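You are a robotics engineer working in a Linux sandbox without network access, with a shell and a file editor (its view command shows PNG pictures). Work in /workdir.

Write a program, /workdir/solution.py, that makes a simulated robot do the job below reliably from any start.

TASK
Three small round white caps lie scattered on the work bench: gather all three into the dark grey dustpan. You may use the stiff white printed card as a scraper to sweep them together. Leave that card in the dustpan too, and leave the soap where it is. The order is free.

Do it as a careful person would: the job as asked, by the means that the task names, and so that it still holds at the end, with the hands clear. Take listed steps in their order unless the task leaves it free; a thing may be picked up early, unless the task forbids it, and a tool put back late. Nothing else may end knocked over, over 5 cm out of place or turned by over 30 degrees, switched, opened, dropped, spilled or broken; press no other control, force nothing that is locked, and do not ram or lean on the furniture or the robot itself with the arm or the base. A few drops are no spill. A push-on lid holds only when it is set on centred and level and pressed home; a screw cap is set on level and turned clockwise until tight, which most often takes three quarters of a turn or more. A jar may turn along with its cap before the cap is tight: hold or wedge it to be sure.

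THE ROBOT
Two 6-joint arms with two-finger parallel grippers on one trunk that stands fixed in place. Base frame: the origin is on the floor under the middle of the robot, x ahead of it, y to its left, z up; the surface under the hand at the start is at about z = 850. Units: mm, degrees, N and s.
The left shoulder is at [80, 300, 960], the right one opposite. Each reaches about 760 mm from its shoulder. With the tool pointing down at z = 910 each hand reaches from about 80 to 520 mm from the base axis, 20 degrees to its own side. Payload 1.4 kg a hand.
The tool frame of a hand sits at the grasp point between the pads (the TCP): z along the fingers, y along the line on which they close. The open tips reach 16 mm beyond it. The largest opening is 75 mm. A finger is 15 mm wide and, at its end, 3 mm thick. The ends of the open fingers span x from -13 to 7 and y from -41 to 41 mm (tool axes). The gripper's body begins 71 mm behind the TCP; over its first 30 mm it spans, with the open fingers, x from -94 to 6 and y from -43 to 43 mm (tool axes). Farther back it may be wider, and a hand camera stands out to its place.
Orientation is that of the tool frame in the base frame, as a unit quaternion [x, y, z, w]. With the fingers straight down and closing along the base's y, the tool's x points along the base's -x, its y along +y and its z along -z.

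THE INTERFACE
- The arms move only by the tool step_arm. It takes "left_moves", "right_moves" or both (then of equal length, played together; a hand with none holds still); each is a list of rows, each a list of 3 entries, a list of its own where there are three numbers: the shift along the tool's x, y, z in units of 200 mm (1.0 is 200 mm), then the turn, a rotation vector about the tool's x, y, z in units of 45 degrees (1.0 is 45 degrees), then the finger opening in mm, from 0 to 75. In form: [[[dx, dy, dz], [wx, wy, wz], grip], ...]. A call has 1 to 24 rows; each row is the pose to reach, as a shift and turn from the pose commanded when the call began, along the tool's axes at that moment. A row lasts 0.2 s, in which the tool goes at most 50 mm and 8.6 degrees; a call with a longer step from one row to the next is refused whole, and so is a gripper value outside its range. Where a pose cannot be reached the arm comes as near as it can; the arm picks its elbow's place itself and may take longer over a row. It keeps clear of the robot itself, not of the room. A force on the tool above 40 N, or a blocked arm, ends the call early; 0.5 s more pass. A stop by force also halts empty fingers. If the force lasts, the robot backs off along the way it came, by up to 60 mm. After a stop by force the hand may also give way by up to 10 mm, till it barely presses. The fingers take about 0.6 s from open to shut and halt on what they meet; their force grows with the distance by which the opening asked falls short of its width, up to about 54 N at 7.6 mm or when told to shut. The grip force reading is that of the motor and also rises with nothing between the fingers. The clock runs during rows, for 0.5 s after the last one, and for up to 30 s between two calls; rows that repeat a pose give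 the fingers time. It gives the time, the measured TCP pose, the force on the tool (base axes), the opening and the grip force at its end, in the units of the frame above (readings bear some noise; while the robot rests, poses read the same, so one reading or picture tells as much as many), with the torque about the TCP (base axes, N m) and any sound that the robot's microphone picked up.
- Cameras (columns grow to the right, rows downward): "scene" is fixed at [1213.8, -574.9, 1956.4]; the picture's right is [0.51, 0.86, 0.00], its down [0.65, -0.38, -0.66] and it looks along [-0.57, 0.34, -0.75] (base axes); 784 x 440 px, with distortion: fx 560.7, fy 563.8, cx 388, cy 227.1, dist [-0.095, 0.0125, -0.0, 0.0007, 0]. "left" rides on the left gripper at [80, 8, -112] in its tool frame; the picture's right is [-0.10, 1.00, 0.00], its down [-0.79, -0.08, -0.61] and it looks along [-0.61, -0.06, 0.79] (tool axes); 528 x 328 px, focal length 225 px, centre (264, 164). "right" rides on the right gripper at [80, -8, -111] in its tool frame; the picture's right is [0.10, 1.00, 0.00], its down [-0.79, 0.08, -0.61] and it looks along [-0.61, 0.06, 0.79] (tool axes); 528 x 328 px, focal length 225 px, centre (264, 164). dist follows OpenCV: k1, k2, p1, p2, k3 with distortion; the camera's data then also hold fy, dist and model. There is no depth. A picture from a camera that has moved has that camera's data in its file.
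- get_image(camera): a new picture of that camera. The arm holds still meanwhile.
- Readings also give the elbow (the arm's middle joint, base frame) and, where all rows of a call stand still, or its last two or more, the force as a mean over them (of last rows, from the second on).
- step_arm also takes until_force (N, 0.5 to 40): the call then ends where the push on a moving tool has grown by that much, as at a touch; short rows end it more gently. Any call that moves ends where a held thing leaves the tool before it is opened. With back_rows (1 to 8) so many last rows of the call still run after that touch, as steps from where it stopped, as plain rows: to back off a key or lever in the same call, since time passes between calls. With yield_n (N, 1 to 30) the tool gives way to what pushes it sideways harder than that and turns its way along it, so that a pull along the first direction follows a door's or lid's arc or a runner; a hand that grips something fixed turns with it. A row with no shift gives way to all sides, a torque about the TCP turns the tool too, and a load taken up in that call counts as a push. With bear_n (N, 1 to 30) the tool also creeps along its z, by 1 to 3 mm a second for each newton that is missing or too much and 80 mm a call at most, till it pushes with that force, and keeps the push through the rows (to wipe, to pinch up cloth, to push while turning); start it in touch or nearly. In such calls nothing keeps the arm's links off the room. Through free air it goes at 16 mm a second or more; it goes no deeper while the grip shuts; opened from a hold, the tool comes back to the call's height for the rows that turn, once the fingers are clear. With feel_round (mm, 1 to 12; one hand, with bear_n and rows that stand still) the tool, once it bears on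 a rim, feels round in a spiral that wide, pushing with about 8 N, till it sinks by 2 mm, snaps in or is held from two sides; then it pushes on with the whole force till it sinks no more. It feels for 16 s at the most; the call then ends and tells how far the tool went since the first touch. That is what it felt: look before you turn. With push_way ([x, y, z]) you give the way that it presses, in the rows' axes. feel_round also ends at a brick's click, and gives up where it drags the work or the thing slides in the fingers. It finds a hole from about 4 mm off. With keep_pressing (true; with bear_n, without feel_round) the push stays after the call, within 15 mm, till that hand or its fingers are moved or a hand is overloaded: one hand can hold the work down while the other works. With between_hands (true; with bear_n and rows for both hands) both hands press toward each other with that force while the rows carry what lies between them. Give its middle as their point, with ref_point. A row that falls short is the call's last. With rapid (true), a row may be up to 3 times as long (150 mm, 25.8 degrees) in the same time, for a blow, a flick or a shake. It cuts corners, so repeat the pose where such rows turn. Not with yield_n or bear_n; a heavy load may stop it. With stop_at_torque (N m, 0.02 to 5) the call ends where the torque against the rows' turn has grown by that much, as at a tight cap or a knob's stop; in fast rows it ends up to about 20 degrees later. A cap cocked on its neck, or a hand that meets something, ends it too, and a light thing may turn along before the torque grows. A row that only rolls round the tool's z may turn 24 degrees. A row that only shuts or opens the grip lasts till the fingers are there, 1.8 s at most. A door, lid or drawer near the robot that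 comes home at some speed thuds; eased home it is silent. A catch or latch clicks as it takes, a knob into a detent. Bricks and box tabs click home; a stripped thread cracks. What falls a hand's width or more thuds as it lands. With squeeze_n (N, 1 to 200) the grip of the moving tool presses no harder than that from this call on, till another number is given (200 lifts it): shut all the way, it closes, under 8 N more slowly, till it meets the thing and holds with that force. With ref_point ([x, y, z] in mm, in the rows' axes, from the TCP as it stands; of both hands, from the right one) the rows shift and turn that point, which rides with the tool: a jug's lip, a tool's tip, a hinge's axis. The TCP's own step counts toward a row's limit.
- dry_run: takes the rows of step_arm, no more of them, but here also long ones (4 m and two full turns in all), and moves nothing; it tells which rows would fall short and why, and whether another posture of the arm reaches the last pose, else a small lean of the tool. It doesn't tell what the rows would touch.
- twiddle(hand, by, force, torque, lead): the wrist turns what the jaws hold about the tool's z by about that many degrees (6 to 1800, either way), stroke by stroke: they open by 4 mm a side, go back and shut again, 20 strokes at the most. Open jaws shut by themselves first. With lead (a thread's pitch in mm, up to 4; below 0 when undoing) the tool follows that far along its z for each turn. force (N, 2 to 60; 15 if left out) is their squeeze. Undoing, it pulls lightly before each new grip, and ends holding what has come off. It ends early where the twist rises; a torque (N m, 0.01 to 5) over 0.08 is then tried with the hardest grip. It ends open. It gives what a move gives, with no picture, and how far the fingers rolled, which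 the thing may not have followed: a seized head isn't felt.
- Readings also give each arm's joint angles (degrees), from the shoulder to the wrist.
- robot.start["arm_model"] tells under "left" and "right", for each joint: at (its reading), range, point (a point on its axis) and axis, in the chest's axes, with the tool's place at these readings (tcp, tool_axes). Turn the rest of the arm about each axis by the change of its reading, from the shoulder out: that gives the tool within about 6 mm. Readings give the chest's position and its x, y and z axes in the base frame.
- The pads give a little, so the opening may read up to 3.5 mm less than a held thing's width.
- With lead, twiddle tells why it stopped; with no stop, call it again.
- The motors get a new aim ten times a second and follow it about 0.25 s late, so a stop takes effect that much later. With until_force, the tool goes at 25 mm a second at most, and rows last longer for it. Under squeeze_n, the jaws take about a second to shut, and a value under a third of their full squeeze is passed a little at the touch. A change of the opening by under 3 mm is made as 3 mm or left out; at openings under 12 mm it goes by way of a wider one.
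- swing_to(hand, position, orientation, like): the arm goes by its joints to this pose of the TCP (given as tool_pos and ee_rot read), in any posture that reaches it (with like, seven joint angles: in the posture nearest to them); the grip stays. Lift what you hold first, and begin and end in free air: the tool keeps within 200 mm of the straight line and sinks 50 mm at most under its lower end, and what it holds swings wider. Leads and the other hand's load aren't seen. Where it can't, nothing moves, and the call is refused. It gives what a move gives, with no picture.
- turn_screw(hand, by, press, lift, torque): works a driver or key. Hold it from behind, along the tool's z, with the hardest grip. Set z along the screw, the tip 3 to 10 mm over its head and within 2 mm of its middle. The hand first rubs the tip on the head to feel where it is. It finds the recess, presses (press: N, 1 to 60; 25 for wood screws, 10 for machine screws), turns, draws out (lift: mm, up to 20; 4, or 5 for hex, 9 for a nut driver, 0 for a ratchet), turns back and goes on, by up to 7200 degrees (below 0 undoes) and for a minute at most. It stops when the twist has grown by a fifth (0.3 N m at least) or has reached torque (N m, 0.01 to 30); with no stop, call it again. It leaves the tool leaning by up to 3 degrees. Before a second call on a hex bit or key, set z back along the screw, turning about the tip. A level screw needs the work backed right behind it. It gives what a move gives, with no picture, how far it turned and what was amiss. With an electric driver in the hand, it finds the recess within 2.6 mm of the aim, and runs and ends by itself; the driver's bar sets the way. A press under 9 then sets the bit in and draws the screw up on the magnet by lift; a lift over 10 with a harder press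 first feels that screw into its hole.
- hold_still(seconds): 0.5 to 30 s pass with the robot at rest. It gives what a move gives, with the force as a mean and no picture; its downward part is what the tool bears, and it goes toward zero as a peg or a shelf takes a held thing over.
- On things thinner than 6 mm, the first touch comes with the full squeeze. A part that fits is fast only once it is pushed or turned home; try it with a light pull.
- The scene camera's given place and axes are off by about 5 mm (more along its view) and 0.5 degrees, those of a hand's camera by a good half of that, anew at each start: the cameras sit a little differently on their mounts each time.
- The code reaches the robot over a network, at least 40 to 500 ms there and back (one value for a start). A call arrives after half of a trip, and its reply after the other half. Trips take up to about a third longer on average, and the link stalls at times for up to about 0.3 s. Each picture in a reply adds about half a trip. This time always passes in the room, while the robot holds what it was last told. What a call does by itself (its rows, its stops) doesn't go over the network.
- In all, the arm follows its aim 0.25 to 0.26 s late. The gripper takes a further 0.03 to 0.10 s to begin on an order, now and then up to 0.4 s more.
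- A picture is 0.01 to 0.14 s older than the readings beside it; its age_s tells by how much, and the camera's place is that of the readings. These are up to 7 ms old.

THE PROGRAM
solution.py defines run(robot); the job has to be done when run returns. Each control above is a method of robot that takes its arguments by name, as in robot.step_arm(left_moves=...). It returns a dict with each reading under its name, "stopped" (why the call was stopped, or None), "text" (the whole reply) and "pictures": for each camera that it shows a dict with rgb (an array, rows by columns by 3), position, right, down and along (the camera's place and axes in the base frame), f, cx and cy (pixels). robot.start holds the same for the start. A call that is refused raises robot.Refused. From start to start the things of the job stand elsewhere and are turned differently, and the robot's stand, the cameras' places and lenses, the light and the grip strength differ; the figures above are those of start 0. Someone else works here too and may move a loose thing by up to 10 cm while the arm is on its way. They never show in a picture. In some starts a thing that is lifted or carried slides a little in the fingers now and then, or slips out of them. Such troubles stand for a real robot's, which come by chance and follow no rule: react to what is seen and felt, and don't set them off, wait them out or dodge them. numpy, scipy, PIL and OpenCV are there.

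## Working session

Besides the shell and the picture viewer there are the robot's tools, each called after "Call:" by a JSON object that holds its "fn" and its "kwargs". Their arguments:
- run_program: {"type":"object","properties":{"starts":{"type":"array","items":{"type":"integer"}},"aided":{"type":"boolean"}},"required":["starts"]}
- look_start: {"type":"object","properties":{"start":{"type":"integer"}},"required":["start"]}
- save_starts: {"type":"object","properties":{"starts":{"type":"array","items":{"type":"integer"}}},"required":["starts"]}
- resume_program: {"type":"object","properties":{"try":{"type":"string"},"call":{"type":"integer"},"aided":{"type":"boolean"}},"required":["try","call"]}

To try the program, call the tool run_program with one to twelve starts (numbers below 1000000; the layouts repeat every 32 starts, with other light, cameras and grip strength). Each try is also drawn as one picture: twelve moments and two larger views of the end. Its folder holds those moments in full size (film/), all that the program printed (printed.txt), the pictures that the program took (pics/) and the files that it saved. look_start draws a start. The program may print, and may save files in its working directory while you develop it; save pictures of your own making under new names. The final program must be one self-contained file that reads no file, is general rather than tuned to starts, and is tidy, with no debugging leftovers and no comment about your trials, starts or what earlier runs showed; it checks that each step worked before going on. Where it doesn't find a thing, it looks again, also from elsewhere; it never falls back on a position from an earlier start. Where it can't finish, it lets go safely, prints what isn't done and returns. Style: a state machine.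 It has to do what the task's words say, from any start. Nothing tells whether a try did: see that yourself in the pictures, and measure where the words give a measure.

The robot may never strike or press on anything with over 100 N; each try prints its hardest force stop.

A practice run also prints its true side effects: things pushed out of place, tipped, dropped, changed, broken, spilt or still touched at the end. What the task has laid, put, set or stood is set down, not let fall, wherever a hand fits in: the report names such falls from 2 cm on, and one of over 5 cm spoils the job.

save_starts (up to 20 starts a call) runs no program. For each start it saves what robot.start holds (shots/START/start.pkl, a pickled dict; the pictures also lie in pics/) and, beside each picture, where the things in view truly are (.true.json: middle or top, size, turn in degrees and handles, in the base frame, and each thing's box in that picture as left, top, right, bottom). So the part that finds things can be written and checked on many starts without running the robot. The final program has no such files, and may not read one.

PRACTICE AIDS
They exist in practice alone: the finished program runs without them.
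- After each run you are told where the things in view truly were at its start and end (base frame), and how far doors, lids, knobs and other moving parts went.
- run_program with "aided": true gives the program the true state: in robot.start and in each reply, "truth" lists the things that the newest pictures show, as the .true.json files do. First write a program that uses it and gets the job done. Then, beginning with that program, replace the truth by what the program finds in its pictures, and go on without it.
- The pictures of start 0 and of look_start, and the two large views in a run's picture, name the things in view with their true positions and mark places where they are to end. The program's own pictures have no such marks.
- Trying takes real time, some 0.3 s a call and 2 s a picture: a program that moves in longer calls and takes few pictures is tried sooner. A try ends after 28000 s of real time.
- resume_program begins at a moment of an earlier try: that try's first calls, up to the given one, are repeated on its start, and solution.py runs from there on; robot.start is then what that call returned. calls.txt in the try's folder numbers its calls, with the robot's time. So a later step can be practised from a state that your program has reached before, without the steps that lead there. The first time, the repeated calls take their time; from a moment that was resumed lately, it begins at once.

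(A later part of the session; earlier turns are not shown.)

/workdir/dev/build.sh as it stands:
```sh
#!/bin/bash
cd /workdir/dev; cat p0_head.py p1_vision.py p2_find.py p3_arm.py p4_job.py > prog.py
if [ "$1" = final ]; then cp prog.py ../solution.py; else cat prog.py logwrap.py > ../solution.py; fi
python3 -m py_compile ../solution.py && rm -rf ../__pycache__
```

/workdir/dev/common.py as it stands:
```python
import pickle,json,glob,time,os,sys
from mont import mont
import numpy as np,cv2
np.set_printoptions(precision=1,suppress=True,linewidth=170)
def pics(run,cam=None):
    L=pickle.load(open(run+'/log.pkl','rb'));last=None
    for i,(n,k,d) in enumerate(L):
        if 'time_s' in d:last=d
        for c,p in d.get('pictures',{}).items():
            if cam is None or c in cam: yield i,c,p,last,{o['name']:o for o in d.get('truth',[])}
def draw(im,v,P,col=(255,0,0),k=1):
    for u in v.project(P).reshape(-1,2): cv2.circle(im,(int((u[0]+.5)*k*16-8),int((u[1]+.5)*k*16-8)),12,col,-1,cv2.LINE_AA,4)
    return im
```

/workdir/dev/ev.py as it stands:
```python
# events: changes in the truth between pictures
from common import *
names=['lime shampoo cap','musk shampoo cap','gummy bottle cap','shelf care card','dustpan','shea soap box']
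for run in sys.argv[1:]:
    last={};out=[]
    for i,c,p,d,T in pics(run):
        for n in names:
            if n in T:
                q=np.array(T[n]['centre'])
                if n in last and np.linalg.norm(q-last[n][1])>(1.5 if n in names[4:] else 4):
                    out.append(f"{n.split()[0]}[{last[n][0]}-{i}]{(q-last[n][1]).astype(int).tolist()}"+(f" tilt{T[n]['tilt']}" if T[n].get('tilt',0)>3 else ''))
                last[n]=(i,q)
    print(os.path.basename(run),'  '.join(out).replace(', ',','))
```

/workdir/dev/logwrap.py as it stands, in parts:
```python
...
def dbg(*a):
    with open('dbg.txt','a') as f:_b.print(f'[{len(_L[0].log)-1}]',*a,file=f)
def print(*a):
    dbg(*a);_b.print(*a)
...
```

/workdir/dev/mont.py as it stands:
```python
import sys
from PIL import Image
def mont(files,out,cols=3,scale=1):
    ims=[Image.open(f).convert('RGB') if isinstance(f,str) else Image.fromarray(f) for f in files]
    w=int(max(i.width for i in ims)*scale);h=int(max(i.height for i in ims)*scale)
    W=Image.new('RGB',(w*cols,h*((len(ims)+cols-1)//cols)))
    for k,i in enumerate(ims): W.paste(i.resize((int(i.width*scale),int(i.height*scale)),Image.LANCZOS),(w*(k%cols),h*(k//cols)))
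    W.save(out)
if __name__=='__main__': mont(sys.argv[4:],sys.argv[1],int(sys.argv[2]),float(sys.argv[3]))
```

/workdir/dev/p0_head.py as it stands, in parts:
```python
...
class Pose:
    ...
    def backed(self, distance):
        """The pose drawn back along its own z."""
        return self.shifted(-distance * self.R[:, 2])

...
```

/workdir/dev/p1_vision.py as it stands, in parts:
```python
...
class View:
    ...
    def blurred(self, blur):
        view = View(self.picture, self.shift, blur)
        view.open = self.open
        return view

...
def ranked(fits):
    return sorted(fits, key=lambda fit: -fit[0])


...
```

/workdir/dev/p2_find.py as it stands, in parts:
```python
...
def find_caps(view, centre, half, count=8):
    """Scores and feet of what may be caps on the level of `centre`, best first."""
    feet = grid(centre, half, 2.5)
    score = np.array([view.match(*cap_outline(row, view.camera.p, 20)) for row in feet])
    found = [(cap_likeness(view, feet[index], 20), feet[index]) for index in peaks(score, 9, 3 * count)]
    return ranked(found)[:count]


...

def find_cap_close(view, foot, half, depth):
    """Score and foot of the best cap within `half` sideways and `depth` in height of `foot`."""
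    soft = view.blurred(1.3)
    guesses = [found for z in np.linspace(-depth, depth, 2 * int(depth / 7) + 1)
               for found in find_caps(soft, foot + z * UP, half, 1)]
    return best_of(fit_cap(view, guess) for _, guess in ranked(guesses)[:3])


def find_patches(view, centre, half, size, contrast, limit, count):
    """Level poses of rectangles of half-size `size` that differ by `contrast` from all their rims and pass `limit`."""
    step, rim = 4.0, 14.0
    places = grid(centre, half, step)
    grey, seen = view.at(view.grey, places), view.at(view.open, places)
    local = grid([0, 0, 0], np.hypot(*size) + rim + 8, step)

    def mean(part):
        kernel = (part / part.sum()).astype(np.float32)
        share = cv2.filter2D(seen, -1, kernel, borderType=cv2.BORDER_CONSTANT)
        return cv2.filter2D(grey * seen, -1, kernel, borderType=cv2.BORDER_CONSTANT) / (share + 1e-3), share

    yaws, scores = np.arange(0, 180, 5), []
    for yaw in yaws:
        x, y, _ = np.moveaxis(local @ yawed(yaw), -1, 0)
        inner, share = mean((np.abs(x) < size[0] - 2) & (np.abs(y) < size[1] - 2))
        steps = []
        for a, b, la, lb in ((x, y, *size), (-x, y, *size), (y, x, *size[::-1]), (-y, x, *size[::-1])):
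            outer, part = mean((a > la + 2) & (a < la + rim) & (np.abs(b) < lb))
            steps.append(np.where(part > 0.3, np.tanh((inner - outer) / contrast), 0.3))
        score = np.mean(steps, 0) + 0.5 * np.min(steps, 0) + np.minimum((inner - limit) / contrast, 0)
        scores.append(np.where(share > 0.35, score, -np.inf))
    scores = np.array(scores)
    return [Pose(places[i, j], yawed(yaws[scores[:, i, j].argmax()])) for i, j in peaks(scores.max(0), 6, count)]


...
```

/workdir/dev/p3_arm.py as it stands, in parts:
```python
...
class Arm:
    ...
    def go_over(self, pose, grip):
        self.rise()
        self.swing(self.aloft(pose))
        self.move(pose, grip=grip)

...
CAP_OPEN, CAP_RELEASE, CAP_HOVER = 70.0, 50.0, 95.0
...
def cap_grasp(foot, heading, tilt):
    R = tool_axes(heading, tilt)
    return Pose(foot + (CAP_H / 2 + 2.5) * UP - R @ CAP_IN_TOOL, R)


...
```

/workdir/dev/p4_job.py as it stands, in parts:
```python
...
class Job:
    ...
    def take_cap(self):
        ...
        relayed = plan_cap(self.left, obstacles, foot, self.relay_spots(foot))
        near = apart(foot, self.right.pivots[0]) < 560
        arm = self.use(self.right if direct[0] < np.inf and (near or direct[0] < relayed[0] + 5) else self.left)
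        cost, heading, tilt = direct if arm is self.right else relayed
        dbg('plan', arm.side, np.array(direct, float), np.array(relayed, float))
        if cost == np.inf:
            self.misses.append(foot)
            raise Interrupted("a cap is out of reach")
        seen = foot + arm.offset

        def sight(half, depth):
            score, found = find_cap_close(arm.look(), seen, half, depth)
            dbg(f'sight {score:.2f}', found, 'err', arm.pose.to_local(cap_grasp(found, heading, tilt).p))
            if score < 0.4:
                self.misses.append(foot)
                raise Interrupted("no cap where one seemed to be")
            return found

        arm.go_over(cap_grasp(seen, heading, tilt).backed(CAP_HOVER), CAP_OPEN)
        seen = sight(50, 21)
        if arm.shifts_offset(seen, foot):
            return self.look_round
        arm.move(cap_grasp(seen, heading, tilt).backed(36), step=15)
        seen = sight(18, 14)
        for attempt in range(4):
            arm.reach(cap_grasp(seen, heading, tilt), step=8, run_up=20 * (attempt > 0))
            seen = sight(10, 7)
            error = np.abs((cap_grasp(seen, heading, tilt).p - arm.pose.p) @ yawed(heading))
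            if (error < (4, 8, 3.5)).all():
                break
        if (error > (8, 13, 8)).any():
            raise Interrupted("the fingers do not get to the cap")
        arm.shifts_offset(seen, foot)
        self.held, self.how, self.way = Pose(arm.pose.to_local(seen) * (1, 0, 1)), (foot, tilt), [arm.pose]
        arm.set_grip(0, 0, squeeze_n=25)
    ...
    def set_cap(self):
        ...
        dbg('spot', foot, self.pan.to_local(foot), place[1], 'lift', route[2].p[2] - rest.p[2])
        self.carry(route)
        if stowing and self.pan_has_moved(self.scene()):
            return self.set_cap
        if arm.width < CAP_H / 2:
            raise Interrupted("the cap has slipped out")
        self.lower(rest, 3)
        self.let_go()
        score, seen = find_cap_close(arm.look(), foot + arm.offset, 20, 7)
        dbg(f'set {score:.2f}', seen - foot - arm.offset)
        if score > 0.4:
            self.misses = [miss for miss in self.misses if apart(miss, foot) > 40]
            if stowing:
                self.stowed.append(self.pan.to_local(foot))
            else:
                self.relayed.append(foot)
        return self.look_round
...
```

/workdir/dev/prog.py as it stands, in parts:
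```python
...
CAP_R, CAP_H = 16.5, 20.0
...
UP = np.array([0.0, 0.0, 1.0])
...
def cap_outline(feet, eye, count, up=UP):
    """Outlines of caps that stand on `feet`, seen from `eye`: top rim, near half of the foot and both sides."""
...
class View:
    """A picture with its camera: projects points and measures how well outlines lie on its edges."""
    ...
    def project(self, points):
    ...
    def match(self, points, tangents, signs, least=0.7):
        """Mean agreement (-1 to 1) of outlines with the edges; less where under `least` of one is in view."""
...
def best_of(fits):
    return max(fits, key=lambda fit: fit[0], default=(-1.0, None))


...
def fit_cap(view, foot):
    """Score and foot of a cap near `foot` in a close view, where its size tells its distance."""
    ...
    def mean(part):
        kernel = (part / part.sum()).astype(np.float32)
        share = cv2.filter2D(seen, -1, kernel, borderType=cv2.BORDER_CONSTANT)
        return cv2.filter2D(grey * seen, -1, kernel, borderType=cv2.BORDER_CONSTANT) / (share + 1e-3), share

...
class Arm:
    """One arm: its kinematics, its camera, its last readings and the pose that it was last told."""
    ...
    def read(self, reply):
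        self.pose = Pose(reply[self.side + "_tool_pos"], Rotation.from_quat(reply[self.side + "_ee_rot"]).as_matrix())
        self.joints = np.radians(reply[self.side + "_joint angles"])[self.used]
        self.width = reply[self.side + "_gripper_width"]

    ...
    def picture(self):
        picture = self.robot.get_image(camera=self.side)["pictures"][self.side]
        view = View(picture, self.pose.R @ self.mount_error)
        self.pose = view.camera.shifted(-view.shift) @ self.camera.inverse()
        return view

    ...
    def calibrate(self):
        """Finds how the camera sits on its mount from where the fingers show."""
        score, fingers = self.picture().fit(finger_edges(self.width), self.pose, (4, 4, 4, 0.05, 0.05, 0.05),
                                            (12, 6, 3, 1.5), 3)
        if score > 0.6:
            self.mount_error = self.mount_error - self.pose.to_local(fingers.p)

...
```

Call:
{"fn": "run_program", "kwargs": {"starts": [14,1003,2005,3010], "aided": true}}

```text
start 14: the program ran to its end; ended at 255 s after 152 calls; force stops 0; side effects: none; picture: runs/011_start14/film.png
truly, at the start (base frame, mm): lime shampoo cap middle [460.0, -30.0, 860.0], turned 90.0 degrees; dustpan middle [499.0, -350.0, 882.0], turned 93.0 degrees; gummy bottle cap middle [610.0, 120.0, 860.0], turned 90.0 degrees; musk shampoo cap middle [480.0, 90.0, 860.0], turned 90.0 degrees; shelf care card middle [600.0, -20.0, 914.0], turned 90.0 degrees; shea soap box middle [600.0, -20.0, 882.0], turned 90.0 degrees; self-inking stamp middle [720.0, -520.0, 894.0], turned -90.0 degrees; stamp's sprung foot middle [720.0, -520.0, 869.0], slid to -0.0 (shut 0.0, open 12.0); dusty rose soap pack middle [780.0, 195.0, 879.0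], turned 90.0 degrees; sticky herbal soap pack middle [780.0, -180.0, 878.0], turned 90.0 degrees; dusty aqua soap pack middle [770.0, -50.0, 878.0], turned 90.0 degrees
truly, at the end (base frame, mm): lime shampoo cap middle [470.0, -321.0, 864.0], turned 52.0 degrees; dustpan middle [500.0, -349.0, 882.0], turned 93.0 degrees; gummy bottle cap middle [481.0, -269.0, 864.0], turned 71.0 degrees; musk shampoo cap middle [415.0, -286.0, 864.0], turned 27.0 degrees; shelf care card middle [553.0, -289.0, 854.0], turned 92.0 degrees
truly, parts that move: stamp's sprung foot slides from 0 (shut) to 12 (open) mm: -0 at the start, -0 to -0 on the way, -0 at the end; scan key slides from 0 (shut) to 2 (open) mm: -0 at the start, -0 to -0 on the way, -0 at the end; kitchen scale tare button slides from 0 (shut) to 2 (open) mm: -0 at the start, -0 to -0 on the way, -0 at the end
take_cap: the cap is not between the fingers
Done: the three caps and the card lie in the dustpan.

start 1003: the program ran to its end; ended at 173 s after 112 calls; force stops 0; side effects: none; picture: runs/011_start1003/film.png
truly, at the start (base frame, mm): lime shampoo cap middle [410.0, -30.0, 860.0], turned 90.0 degrees; dustpan middle [500.0, -358.0, 882.0], turned 90.0 degrees; gummy bottle cap middle [560.0, 120.0, 860.0], turned 90.0 degrees; musk shampoo cap middle [430.0, 90.0, 860.0], turned 90.0 degrees; shelf care card middle [550.0, -20.0, 914.0], turned 90.0 degrees; shea soap box middle [550.0, -20.0, 882.0], turned 90.0 degrees; self-inking stamp middle [670.0, -520.0, 894.0], turned -90.0 degrees; stamp's sprung foot middle [670.0, -520.0, 869.0], slid to -0.0 (shut 0.0, open 12.0); dusty rose soap pack middle [730.0, 195.0, 879.0], turned 90.0 degrees; sticky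 herbal soap pack middle [730.0, -180.0, 878.0], turned 90.0 degrees; dusty aqua soap pack middle [720.0, -50.0, 878.0], turned 90.0 degrees; dusty lemon soap pack middle [740.0, 80.0, 878.0], turned 90.0 degrees
truly, at the end (base frame, mm): lime shampoo cap middle [468.0, -321.0, 864.0], turned 49.0 degrees; dustpan middle [500.0, -358.0, 882.0], turned 90.0 degrees; gummy bottle cap middle [505.0, -272.0, 864.0], turned 61.0 degrees; musk shampoo cap middle [444.0, -273.0, 864.0], turned 48.0 degrees; shelf care card middle [563.0, -313.0, 854.0], turned 90.0 degrees
truly, parts that move: stamp's sprung foot slides from 0 (shut) to 12 (open) mm: -0 at the start, -0 to -0 on the way, -0 at the end; scan key slides from 0 (shut) to 2 (open) mm: -0 at the start, -0 to -0 on the way, -0 at the end; kitchen scale tare button slides from 0 (shut) to 2 (open) mm: -0 at the start, -0 to -0 on the way, -0 at the end
Done: the three caps and the card lie in the dustpan.

start 2005: the program ran to its end; ended at 252 s after 142 calls; force stops 0; side effects: none; picture: runs/011_start2005/film.png
truly, at the start (base frame, mm): lime shampoo cap middle [360.0, 70.0, 860.0], turned 90.0 degrees; dustpan middle [405.0, -298.0, 882.0], turned 90.0 degrees; gummy bottle cap middle [510.0, 220.0, 860.0], turned 90.0 degrees; musk shampoo cap middle [380.0, 190.0, 860.0], turned 90.0 degrees; shelf care card middle [500.0, 80.0, 914.0], turned 90.0 degrees; shea soap box middle [500.0, 80.0, 882.0], turned 90.0 degrees; dusty rose soap pack middle [680.0, 295.0, 879.0], turned 90.0 degrees; self-inking stamp middle [620.0, -420.0, 894.0], turned -90.0 degrees; stamp's sprung foot middle [620.0, -420.0, 869.0], slid to -0.0 (shut 0.0, open 12.0); dusty lemon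 soap pack middle [690.0, 180.0, 878.0], turned 90.0 degrees; sticky herbal soap pack middle [680.0, -80.0, 878.0], turned 90.0 degrees; dusty aqua soap pack middle [670.0, 50.0, 878.0], turned 90.0 degrees; wad of shrink film middle [800.0, 353.0, 855.0], its own corners [[783.0, 341.0, 850.0], [818.0, 384.0, 858.0], [827.0, 362.0, 859.0], [775.0, 322.0, 852.0]], 24% lying open
truly, at the end (base frame, mm): lime shampoo cap middle [370.0, -238.0, 864.0], turned 48.0 degrees; dustpan middle [405.0, -297.0, 882.0], turned 90.0 degrees; gummy bottle cap middle [462.0, -232.0, 864.0], turned 20.0 degrees; musk shampoo cap middle [397.0, -288.0, 863.0], turned 115.0 degrees; shelf care card middle [469.0, -251.0, 854.0], turned 93.0 degrees
truly, parts that move: stamp's sprung foot slides from 0 (shut) to 12 (open) mm: -0 at the start, -0 to -0 on the way, -0 at the end; top pedestal drawer slides from 0 (shut) to 455 (open) mm: 0 at the start, 0 to 0 on the way, 0 at the end
Done: the three caps and the card lie in the dustpan.

start 3010: the program ran to its end; ended at 190 s after 125 calls; force stops 0; side effects: none; picture: runs/011_start3010/film.png
truly, at the start (base frame, mm): lime shampoo cap middle [410.0, 70.0, 860.0], turned 90.0 degrees; dustpan middle [486.0, -182.0, 882.0], turned 82.0 degrees; gummy bottle cap middle [560.0, 220.0, 860.0], turned 90.0 degrees; musk shampoo cap middle [430.0, 190.0, 860.0], turned 90.0 degrees; shelf care card middle [550.0, 80.0, 914.0], turned 90.0 degrees; shea soap box middle [550.0, 80.0, 882.0], turned 90.0 degrees; self-inking stamp middle [670.0, -420.0, 894.0], turned -90.0 degrees; stamp's sprung foot middle [670.0, -420.0, 869.0], slid to -0.0 (shut 0.0, open 12.0); dusty rose soap pack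 middle [730.0, 295.0, 879.0], turned 90.0 degrees; dusty lemon soap pack middle [740.0, 180.0, 878.0], turned 90.0 degrees; sticky herbal soap pack middle [730.0, -80.0, 878.0], turned 90.0 degrees; dusty aqua soap pack middle [720.0, 50.0, 878.0], turned 90.0 degrees
truly, at the end (base frame, mm): lime shampoo cap middle [443.0, -125.0, 864.0], turned 70.0 degrees; dustpan middle [486.0, -182.0, 882.0], turned 82.0 degrees; gummy bottle cap middle [563.0, -137.0, 864.0], turned 18.0 degrees; musk shampoo cap middle [497.0, -113.0, 864.0], turned 34.0 degrees; shelf care card middle [546.0, -145.0, 854.0], turned 82.0 degrees
truly, parts that move: stamp's sprung foot slides from 0 (shut) to 12 (open) mm: -0 at the start, -0 to -0 on the way, -0 at the end; scan key slides from 0 (shut) to 2 (open) mm: -0 at the start, -0 to -0 on the way, -0 at the end; kitchen scale tare button slides from 0 (shut) to 2 (open) mm: -0 at the start, -0 to -0 on the way, -0 at the end
Done: the three caps and the card lie in the dustpan.
```

```bash
cd /workdir/dev; python3 ev.py ../runs/011*; grep -B14 -A22 "not between" ../runs/011_start14/dbg.txt | cut -c1-160; echo; cut -c1-150 ../runs/011_start2005/dbg.txt | grep -v "STATE [dl]" | head -70
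```

```text
011_start1003 shelf[15-18][1,-1,28] tilt9  shelf[19-22][19,-292,15] tilt41  shelf[22-29][-7,0,-103]  lime[38-40][3,-3,0]  lime[40-43][53,-288,34]  lime[43-48][2,0,-30]  musk[60-63][13,-361,55]  musk[63-68][1,0,-51]  gummy[81-89][-136,-107,0]  gummy[101-104][77,-282,57]  gummy[104-109][2,-1,-54]
011_start14 shelf[15-18][0,-1,26] tilt9  shelf[19-22][-31,-274,11] tilt49  shelf[22-29][-16,5,-97]  lime[38-41][9,-292,31]  lime[41-46][1,1,-28]  musk[62-70][-7,-82,0]  musk[86-92][-6,-5,0]  musk[101-103][-4,2,0]  musk[103-106][-48,-292,28]  musk[106-111][0,1,-24]  gummy[121-129][-132,-113,0]  gummy[141-144][1,-278,28]  gummy[144-149][4,1,-24]
011_start2005 shelf[17-20][1,0,26] tilt14  shelf[21-24][-27,-331,9] tilt45  shelf[24-31][-5,-3,-95]  lime[46-49][13,-306,33]  lime[49-54][-2,-3,-29]  musk[64-72][-9,-137,0]  musk[86-89][27,-342,55] tilt4  musk[89-94][-1,0,-52]  gummy[107-115][-138,-166,0]  gummy[131-134][93,-289,35]  gummy[134-139][-1,1,-31]
011_start3010 shelf[15-18][-1,-2,22] tilt9  shelf[19-22][7,-224,12] tilt41  shelf[22-29][-12,-1,-94]  lime[36-38][-3,4,0]  lime[38-41][32,-200,29]  lime[41-46][4,1,-25]  musk[56-64][-11,-131,0]  musk[74-76][-3,4,0]  musk[76-79][78,-177,26]  musk[79-84][3,0,-22]  gummy[94-102][-140,-161,0]  gummy[112-114][-4,4,0]  gummy[114-117][143,-202,57]  gummy[117-122][4,2,-53]
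[70] STATE look_round
[73] pan 0.94 [ 491.2 -307.9  850.1] 93.7519065876647
[73] card 0.75 [ 540.2 -288.1  852. ] 91.1777469871303
[73] caps [(0.85, [455.0, -320.0]), (0.81, [460.0, 12.0]), (0.76, [598.0, 125.0]), (0.51, [535.0, -338.0]), (0.4, [342.0, -152.0]), (0.39, [565.0, -338.0]), (0.
[73] STATE decide
[73] STATE take_cap
[73] plan right [12.3 38.  20. ] [ 13.4 -35.7  27. ]
[76] sight 0.79 [475.6   4.6 845.1] err [-3.8 -1.8 89. ]
[78] sight 0.89 [476.8   4.5 845.6] err [ 2.1 -3.  42.1]
[80] sight 0.67 [484.3  10.9 841.1] err [-8.1  0.7  7.6]
[82] sight 0.74 [491.7  14.5 835.3] err [-7.7 -1.1 12.1]
[84] sight 0.68 [487.9  11.1 838.1] err [ 3.3 -1.7  5. ]
[86] sight 0.69 [491.5  13.  835.6] err [ 0.3 -1.7  8.2]
[87] width 0.0
[87] take_cap: the cap is not between the fingers
[87] STATE recover
[89] STATE look_round
[92] pan 0.94 [ 491.2 -307.9  850.1] 93.73216957044578
[92] card 0.76 [ 540.2 -288.   852. ] 91.1652743502891
[92] caps [(0.84, [455.0, -320.0]), (0.8, [452.0, 8.0]), (0.75, [598.0, 125.0]), (0.47, [535.0, -340.0]), (0.41, [565.0, -338.0]), (0.37, [355.0, -562.0])]
[92] STATE decide
[92] STATE take_cap
[92] plan right [13.4 58.1 20. ] [ 13.3 -36.7  27. ]
[95] sight 0.79 [468.9   1.8 845.3] err [ 9.   8.5 82.4]
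[97] sight 0.84 [467.9   3.  846.3] err [ 2.8  3.  41. ]
[99] sight 0.61 [473.1   9.3 843.3] err [-5.5 -2.3  6.6]
[101] sight 0.56 [470.    2.5 846.7] err [ 2.3 -1.8 -3.2]
[102] width 31.4
[102] STATE set_cap
[103] pan check 0.93 0.93 [-0.2  0.1  0.1]
[103] spot [ 404.4 -284.5  854.1] [29. 85.  4.] 2.5701194631455913 lift 26.0
[106] pan check 1.01 1.00 [2.  0.1 0. ]
[108] down [ 0.5 -0.1  0.4] width 31.4
[111] set 0.75 [-6.3  4.6 -3.2]
[111] STATE look_round
[114] pan 0.92 [ 490.8 -307.9  850.1] 93.71004253087554
[114] card 0.76 [ 540.2 -288.1  852. ] 91.12640795026633

[0] STATE prepare
[3] mount [ 1.6  1.1 -7.7]
[6] mount [ 4.5  2.7 -2.4]
[7] pan 0.76 [ 420.4 -264.8  850. ] 90.13701685996419
[7] card 0.96 [503.7  73.  914.1] 90.46762435853252
[7] caps [(0.87, [362.0, 62.0]), (0.82, [382.0, 182.0]), (0.56, [512.0, 212.0]), (0.36, [285.0, 252.0]), (0.34, [522.0, -335.0]), (0.33, [282.0, 25.0]
[7] STATE take_card
[7] how (3, 0, 6, -90)
[10] sight 0.87 [493.6  85.7 916.2] [ 7.6  0.1 -3. ] err [-13.8  19.4  85.9]
[12] sight 0.88 [491.2  84.1 916.8] [ 8.  -0.8 -0.5] err [ 5.2  2.4 41.4]
[15] sight 0.71 [495.1  80.5 918.7] [ 7.3 -0.9 -1.4] err [-1.1 -7.   4.6]
[17] sight 0.75 [494.   79.5 919.1] [ 7.7 -1.1 -0.7] err [ 2.1  0.6 -0.9]
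[20] left behind 0.41
[21] pan check 0.77 0.76 [-0.2  0.  -0.1]
[21] rest [  1.1 -28.2  57.9] [ 0.7  0.  -0.7] held [-3.9  0.  41. ]
[24] held 0.99 [ 2.5  1.1 -0.5] [ 0.5  0.5 -1.4]
[24] pan check 0.71 0.72 [-0.8 -0.1 -0. ]
[26] down [4.9 0.9 4.9] width 0.0
[31] pan 0.78 [ 419.9 -264.6  849.9] 90.0034825689113
[31] card 0.61 [ 471.6 -260.3  852. ] 93.6302429646138
[31] caps [(0.86, [362.0, 62.0]), (0.84, [382.0, 182.0]), (0.57, [512.0, 212.0]), (0.33, [282.0, 22.0]), (0.32, [418.0, -372.0]), (0.3, [522.0, -335.0
[31] STATE take_cap
[31] plan right [ 0.  50.1 20. ] [  1.5 -38.2  20. ]
[34] sight 0.81 [356.9  84.7 855.9] err [-19.    4.1  97.5]
[36] sight 0.85 [353.5  84.1 855.2] err [-0.5  3.  39.7]
[38] sight 0.61 [352.3  82.  854.8] err [ 4.7 -0.5  0.9]
[40] sight 0.55 [350.5  79.6 856.3] err [ 7.3 -1.   0.3]
[42] sight 0.70 [353.5  81.9 854.1] err [-4.5 -1.3  1.9]
[44] sight 0.67 [354.7  81.9 853.8] err [-3.6 -1.4  1.8]
[45] width 32.4
[45] STATE set_cap
[46] pan check 0.78 0.80 [-0.4 -0.1 -0.1]
[46] spot [ 385.9 -252.6  853.9] [12. 34.  4.] 8.246925613438687 lift 26.0
[49] pan check 0.73 0.73 [-0.5 -0.  -0. ]
[51] down [ 0.4 -0.6  0.7] width 32.4
[54] set 0.85 [-2.4  3.3 -2.7]
[57] pan 0.77 [ 420.  -264.5  849.9] 89.99680203665828
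[57] card 0.61 [ 471.6 -260.3  852. ] 93.57134242738644
[57] caps [(0.83, [370.0, -245.0]), (0.83, [382.0, 182.0]), (0.55, [512.0, 215.0]), (0.36, [418.0, -372.0]), (0.34, [282.0, 255.0])]
[57] STATE take_cap
[57] plan left [31.7 76.2 40. ] [  2.8 -20.1  20. ]
[60] sight 0.84 [383.9 177.4 850.4] err [-0.6 -4.2 99.1]
[62] sight 0.87 [382.6 180.8 850.7] err [ 5.   1.8 38.3]
[64] sight 0.61 [382.7 184.  850. ] err [ 1.1  4.3 -0.1]
[65] width 31.8
[65] STATE set_cap
[65] spot [370.  42. 850.] [306.5  50.    0.1] -39.80011504420718 lift 26.0
[69] down [-0.2  0.7 -1.1] width 31.8
[72] set 0.81 [-0.9 -4.9  2.6]
[75] pan 0.79 [ 420.  -264.5  849.9] 90.03008473188474
[75] card 0.64 [ 471.7 -260.3  852. ] 93.6389885631217
[75] caps [(0.85, [375.0, 48.0]), (0.82, [370.0, -245.0]), (0.56, [512.0, 212.0]), (0.36, [285.0, 465.0]), (0.35, [285.0, 252.0]), (0.34, [282.0, 25.0
[75] STATE take_cap
[75] plan right [20.8 47.8 12. ] [  2.8 -18.7  20. ]
[78] sight 0.86 [366.9  68.8 851. ] err [  0.8   0.3 101.9]
[80] sight 0.84 [365.7  65.9 852. ] err [ 4.5 -2.3 41.3]
[82] sight 0.66 [364.3  61.7 853.9] err [ 3.8 -3.9 -2.2]
[84] sight 0.70 [366.3  64.  852.2] err [-2.3  1.3  0.1]
[85] width 32.4
[85] STATE set_cap
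[86] pan check 0.76 0.78 [-0.7 -0.1 -0.1]
[86] spot [ 403.  -303.5  853.9] [-39.  17.   4.] 94.37741190146765 lift 48.0
[89] pan check 0.74 0.80 [-8.2 -0.1  0. ]
[91] down [-0.2 -0.5 -3.9] width 32.1
[94] set 0.88 [ 2.3 -0.7 -3. ]
[97] pan 0.76 [ 419.9 -264.5  849.9] 89.95342865088398
[97] card 0.61 [ 471.4 -260.4  852. ] 93.37044599466653
[97] caps [(0.82, [370.0, -245.0]), (0.82, [398.0, -295.0]), (0.55, [512.0, 215.0]), (0.4, [420.0, -372.0]), (0.35, [285.0, 252.0]), (0.33, [520.0, -3
[97] STATE search
[100] caps [(0.79, [520.0, 205.0]), (0.45, [702.0, 255.0]), (0.39, [652.0, -2.0]), (0.31, [642.0, 298.0]), (0.31, [540.0, -30.0])]
```

```bash
cd /workdir/dev; cat > hands.py <<'E'
# hand views of logged runs, as the program makes them
from prog import *
from common import *
class Fake:
    Refused=KeyError
    def __init__(s,start):s.start=start
    def get_image(s,camera):return s.d
def hands(run):
    L=pickle.load(open(run+'/log.pkl','rb'));r=Fake(L[0][2]);arms={s:Arm(r,s) for s in('left','right')};done=set()
    for i,(n,k,d) in enumerate(L):
        if 'time_s' in d:
            for a in arms.values():a.read(d)
        if n=='get_image' and k['camera']!='scene':
            a=arms[k['camera']];r.d=d
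            if a.side not in done:a.calibrate();done.add(a.side);continue
            yield i,a,a.look,{o['name']:o for o in d.get('truth',[])}
def crop(v,foot,k=4,r=55,fits=()):
    u=v.project(foot+10*UP);im=cv2.resize(v.picture['rgb'][...,:3],None,fx=k,fy=k,interpolation=cv2.INTER_CUBIC)
    for f,c in zip(fits,[(255,0,0),(0,255,0),(0,100,255)]):draw(im,v,cap_outline(f,v.camera.p,64)[0],c,k)
    im=cv2.copyMakeBorder(im,r*k,r*k,r*k,r*k,0);x,y=(u*k).astype(int)
    return im[max(y,0):max(y,0)+2*r*k,max(x,0):max(x,0)+2*r*k].copy()
E
cat > t4.py <<'E'
from hands import *
F={78:[476.8,4.5,845.6],80:[484.3,10.9,841.1],82:[491.7,14.5,835.3],84:[487.9,11.1,838.1],86:[491.5,13,835.6],99:[473.1,9.3,843.3],101:[470,2.5,846.7]}
ims=[]
for i,a,look,T in hands('../runs/011_start14'):
    if i in F:
        v=look();ims.append(crop(v,np.array(F[i]),fits=[np.array(F[i])],r=48))
mont(ims,'../m0.png',4)
E
python3 t4.py
```

```text
(no output)
```

View /workdir/m0.png

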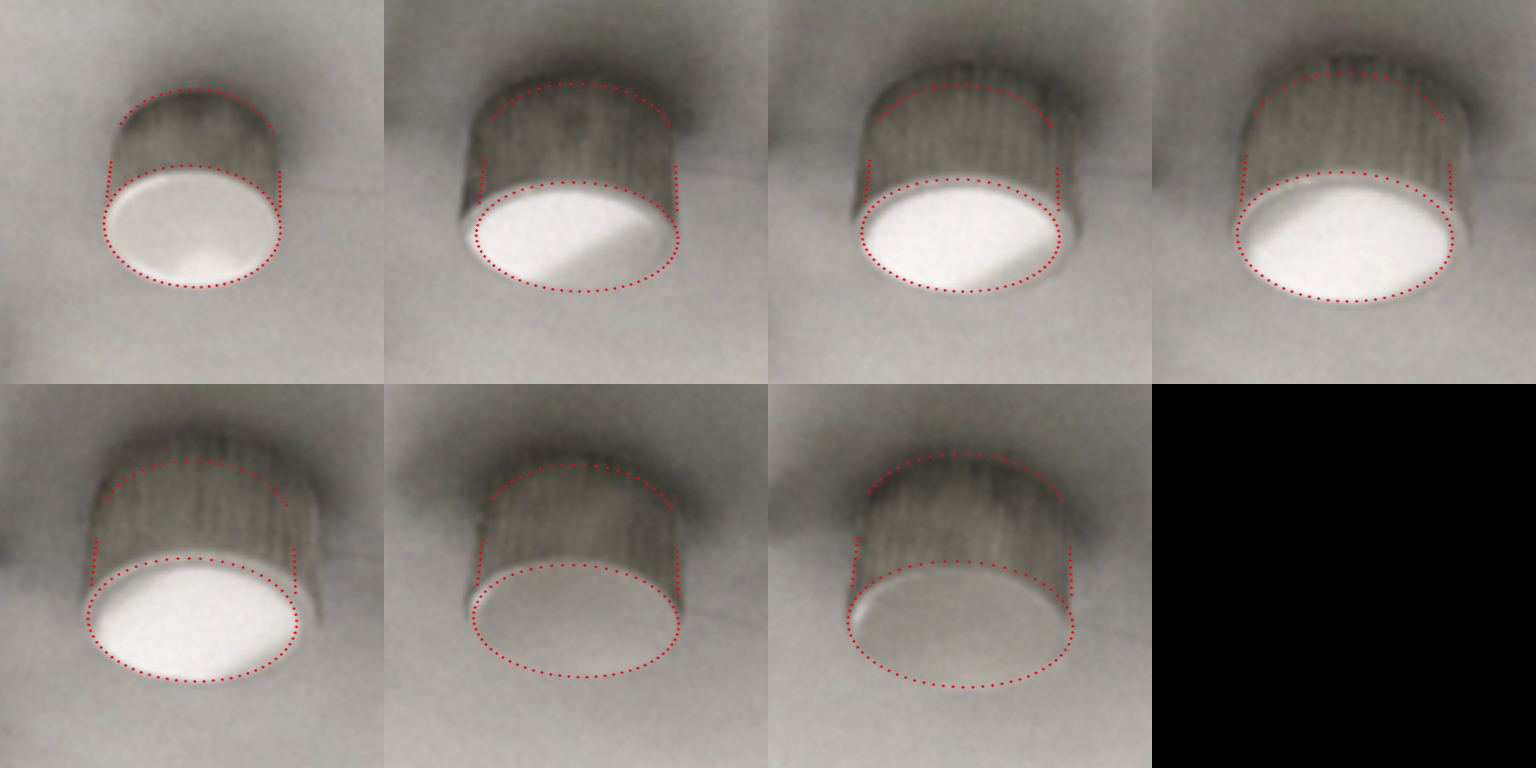

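```bash
cd /workdir/dev; cat > t5.py <<'E'
from hands import *
import re
S=[]
for run in sorted(glob.glob('../runs/009*')+glob.glob('../runs/01*')):
    lines=open(run+'/dbg.txt').read().split('\n');st=None;want={};seq=0
    for l in lines:
        m=re.match(r'\[(\d+)\] STATE (\w+)',l)
        if m: st=m[2];seq+=1
        m=re.match(r'\[(\d+)\] sight (\S+) \[(.*?)\]',l)
        if m and st=='take_cap' and float(m[2])>.4: want[int(m[1])]=(seq,np.array(m[3].split(),float))
    G={}
    for i,a,look,T in hands(run):
        if i in want:
            v=look();G.setdefault(want[i][0],[]).append((i,v.picture,v.shift,v.open.astype(np.uint8),want[i][1],a.pose.p,a.pose.R))
    S+=[(run[8:],g) for g in G.values() if len(g)>2]
pickle.dump(S,open('/tmp/capsights.pkl','wb'));print(len(S))
E
python3 t5.py
cat > t6.py <<'E'
import prog
from hands import *
S=pickle.load(open('/tmp/capsights.pkl','rb'))
def mk(R,ri,hc,wallk,both):
  def cap_outline(feet, eye, count, up=UP):
    feet = np.asarray(feet)[..., None, :]
    toward = eye - feet
    toward = toward - (toward @ up)[..., None] * up
    distance = np.linalg.norm(toward, axis=-1, keepdims=True)
    toward = toward / distance
    side = np.cross(up, toward)
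    rim = (np.arange(count) + 0.5) * 2 * np.pi / count
    foot = np.linspace(-1.1, 1.1, count // 3)
    wall = np.linspace(0.25, 0.85, count // wallk) * CAP_H
    limb = np.arccos(min(0.9, CAP_R / distance.mean()))
    outer=np.clip((np.cos(rim)+0.45)/.3,0,1) if not both else (np.cos(rim)>-.3)*(np.arange(count)%2)
    angle = np.r_[rim, foot, np.full(len(wall), limb), np.full(len(wall), -limb)][:, None]
    height = np.r_[CAP_H-hc*outer, 0 * foot, wall, wall][:, None]
    rad=np.r_[ri+(R-ri)*outer,np.full(len(angle)-count,R)][:,None]
    points = feet + rad * (np.cos(angle) * toward + np.sin(angle) * side) + height * up
    tangents = np.cos(angle) * side - np.sin(angle) * toward
    tangents[..., count + len(foot):, :] = up
    return points, tangents, np.r_[np.cos(rim) > 0.2, np.zeros(len(angle) - count)]
  return cap_outline
V=[]
for run,g in S:
    vs=[]
    for i,p,sh,op,f,tp,tR in g[:4]:
        v=View(p,sh);v.open=op.astype(np.float32);v.colour=None;vs.append(v)
    V.append(vs)
orig=prog.cap_outline
for name,fn in [('orig',orig)]+[(str(a),mk(*a)) for a in [(16.5,15,1.5,8,0),(16.5,15,1.5,8,1),(16.5,15,1.5,4,0),(16.5,15,1.5,4,1),(16.5,15.5,1,4,0),(16.5,15.5,1,4,1)]]:
    prog.cap_outline=fn;D=[];D1=[];sc=[];dz=[]
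    for (run,g),vs in zip(S,V):
        s0,f0=fit_cap(vs[0],g[0][4]);s1,f1=fit_cap(vs[1],g[1][4]);h=g[1][6][:,2]*(1,1,0);h/=np.linalg.norm(h)
        D1.append([(f0-f1)@h,(f0-f1)[2]]);dz.append((f1-g[1][4])[2])
        for k in range(2,len(vs)):
            ray=g[k][4]+10*UP-vs[k].camera.p;ray/=-ray[2]
            start=g[k][4]+ray*(g[k][4][2]-f1[2])
            s,f=best_of(fit_cap(vs[k],start+ray*d) for d in(-4,0,4));D.append([(f-f1)@h,(f-f1)[2]]);sc.append([s0,s1,s])
    D=np.array(D);D1=np.array(D1);sc=np.array(sc)
    print(name,'3-2: mean',D.mean(0),'sd',D.std(0),'max',np.abs(D).max(0),'| 1-2',D1.mean(0),D1.std(0),'| dz',round(np.mean(dz),1),'scores',(sc.mean(0)*100),sc.min(0)*100)
E
python3 t6.py
```

```text
84
orig 3-2: mean [-0.6  0.6] sd [2.  1.8] max [8.  6.3] | 1-2 [ 2.  -2.4] [2.9 3.6] | dz -0.0 scores [77.4 82.  72.5] [57.3 60.3 53.5]
(16.5, 15, 1.5, 8, 0) 3-2: mean [-0.3 -0.2] sd [2.6 2.1] max [9.  5.9] | 1-2 [ 1.8 -1.6] [2.9 3.8] | dz 2.3 scores [76.9 78.7 68.9] [56.  55.6 46.3]
(16.5, 15, 1.5, 8, 1) 3-2: mean [-0.2 -0.4] sd [2.6 2.4] max [7.5 8. ] | 1-2 [ 1.2 -0.9] [3.3 3.7] | dz 2.4 scores [71.8 69.  63.8] [49.6 47.7 39.6]
(16.5, 15, 1.5, 4, 0) 3-2: mean [-0.6  0.1] sd [2.1 1.8] max [6.9 6.1] | 1-2 [ 2. -2.] [2.9 4. ] | dz 2.1 scores [70.5 75.5 69.7] [51.8 57.  50.2]
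(16.5, 15, 1.5, 4, 1) 3-2: mean [-0.3 -0.2] sd [2.4 2.3] max [6.7 7.3] | 1-2 [ 1.4 -1.2] [3.1 3.7] | dz 2.3 scores [66.2 67.6 66. ] [38.1 44.3 42.6]
(16.5, 15.5, 1, 4, 0) 3-2: mean [-0.8  0.4] sd [2.2 2. ] max [8.1 6.4] | 1-2 [ 2.1 -2.2] [2.9 4. ] | dz 1.2 scores [70.9 76.3 71.1] [51.  57.1 52.8]
(16.5, 15.5, 1, 4, 1) 3-2: mean [-0.6  0.2] sd [2.2 2.2] max [6.5 7.5] | 1-2 [ 1.6 -1.6] [3.1 3.8] | dz 1.3 scores [70.5 74.7 70. ] [48.1 53.  43.2]
```

```bash
cd /workdir/dev; python3 - <<'E'
s=open('p2_find.py').read()
i=s.index('def find_cap_close(');j=s.index('def find_patches')
s=s[:i]+'''def find_cap_close(view, foot, half, depth):
    """Score and foot of the best cap within `half` sideways and `depth` in height of `foot`."""
    soft = view.blurred(1.3)
    guesses = [found for level in range(-(depth // 7), depth // 7 + 1)
               for found in find_caps(soft, foot + 7 * level * UP, half, 1)]
    score, found = best_of(fit_cap(view, guess) for _, guess in ranked(guesses)[:3])
    ray, rise = found + CAP_H * UP - view.camera.p, found[2] - foot[2]
    return score, found + ray / ray[2] * (np.clip(rise, -depth, depth) - rise)


'''+s[j:]
open('p2_find.py','w').write(s)
s=open('p4_job.py').read()
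s=s.replace('''        seen = foot + arm.offset

        def sight(half, depth):
            score, found = find_cap_close(arm.look(), seen, half, depth)
''','''
        def sight(near, half, depth):
            score, found = find_cap_close(arm.look(), near, half, depth)
''').replace('''        arm.go_over(cap_grasp(seen, heading, tilt).backed(CAP_HOVER), CAP_OPEN)
        seen = sight(50, 21)
''','''        arm.go_over(cap_grasp(foot + arm.offset, heading, tilt).backed(CAP_HOVER), CAP_OPEN)
        seen = sight(foot + arm.offset, 50, 25)
''').replace("seen = sight(18, 14)","seen = close = sight(seen, 20, 15)").replace("seen = sight(10, 7)","seen = sight(close, 12, 3)").replace("foot + arm.offset, 20, 7)","foot + arm.offset, 20, 13)")
open('p4_job.py','w').write(s)
E
./build.sh
```

```text
(no output)
```

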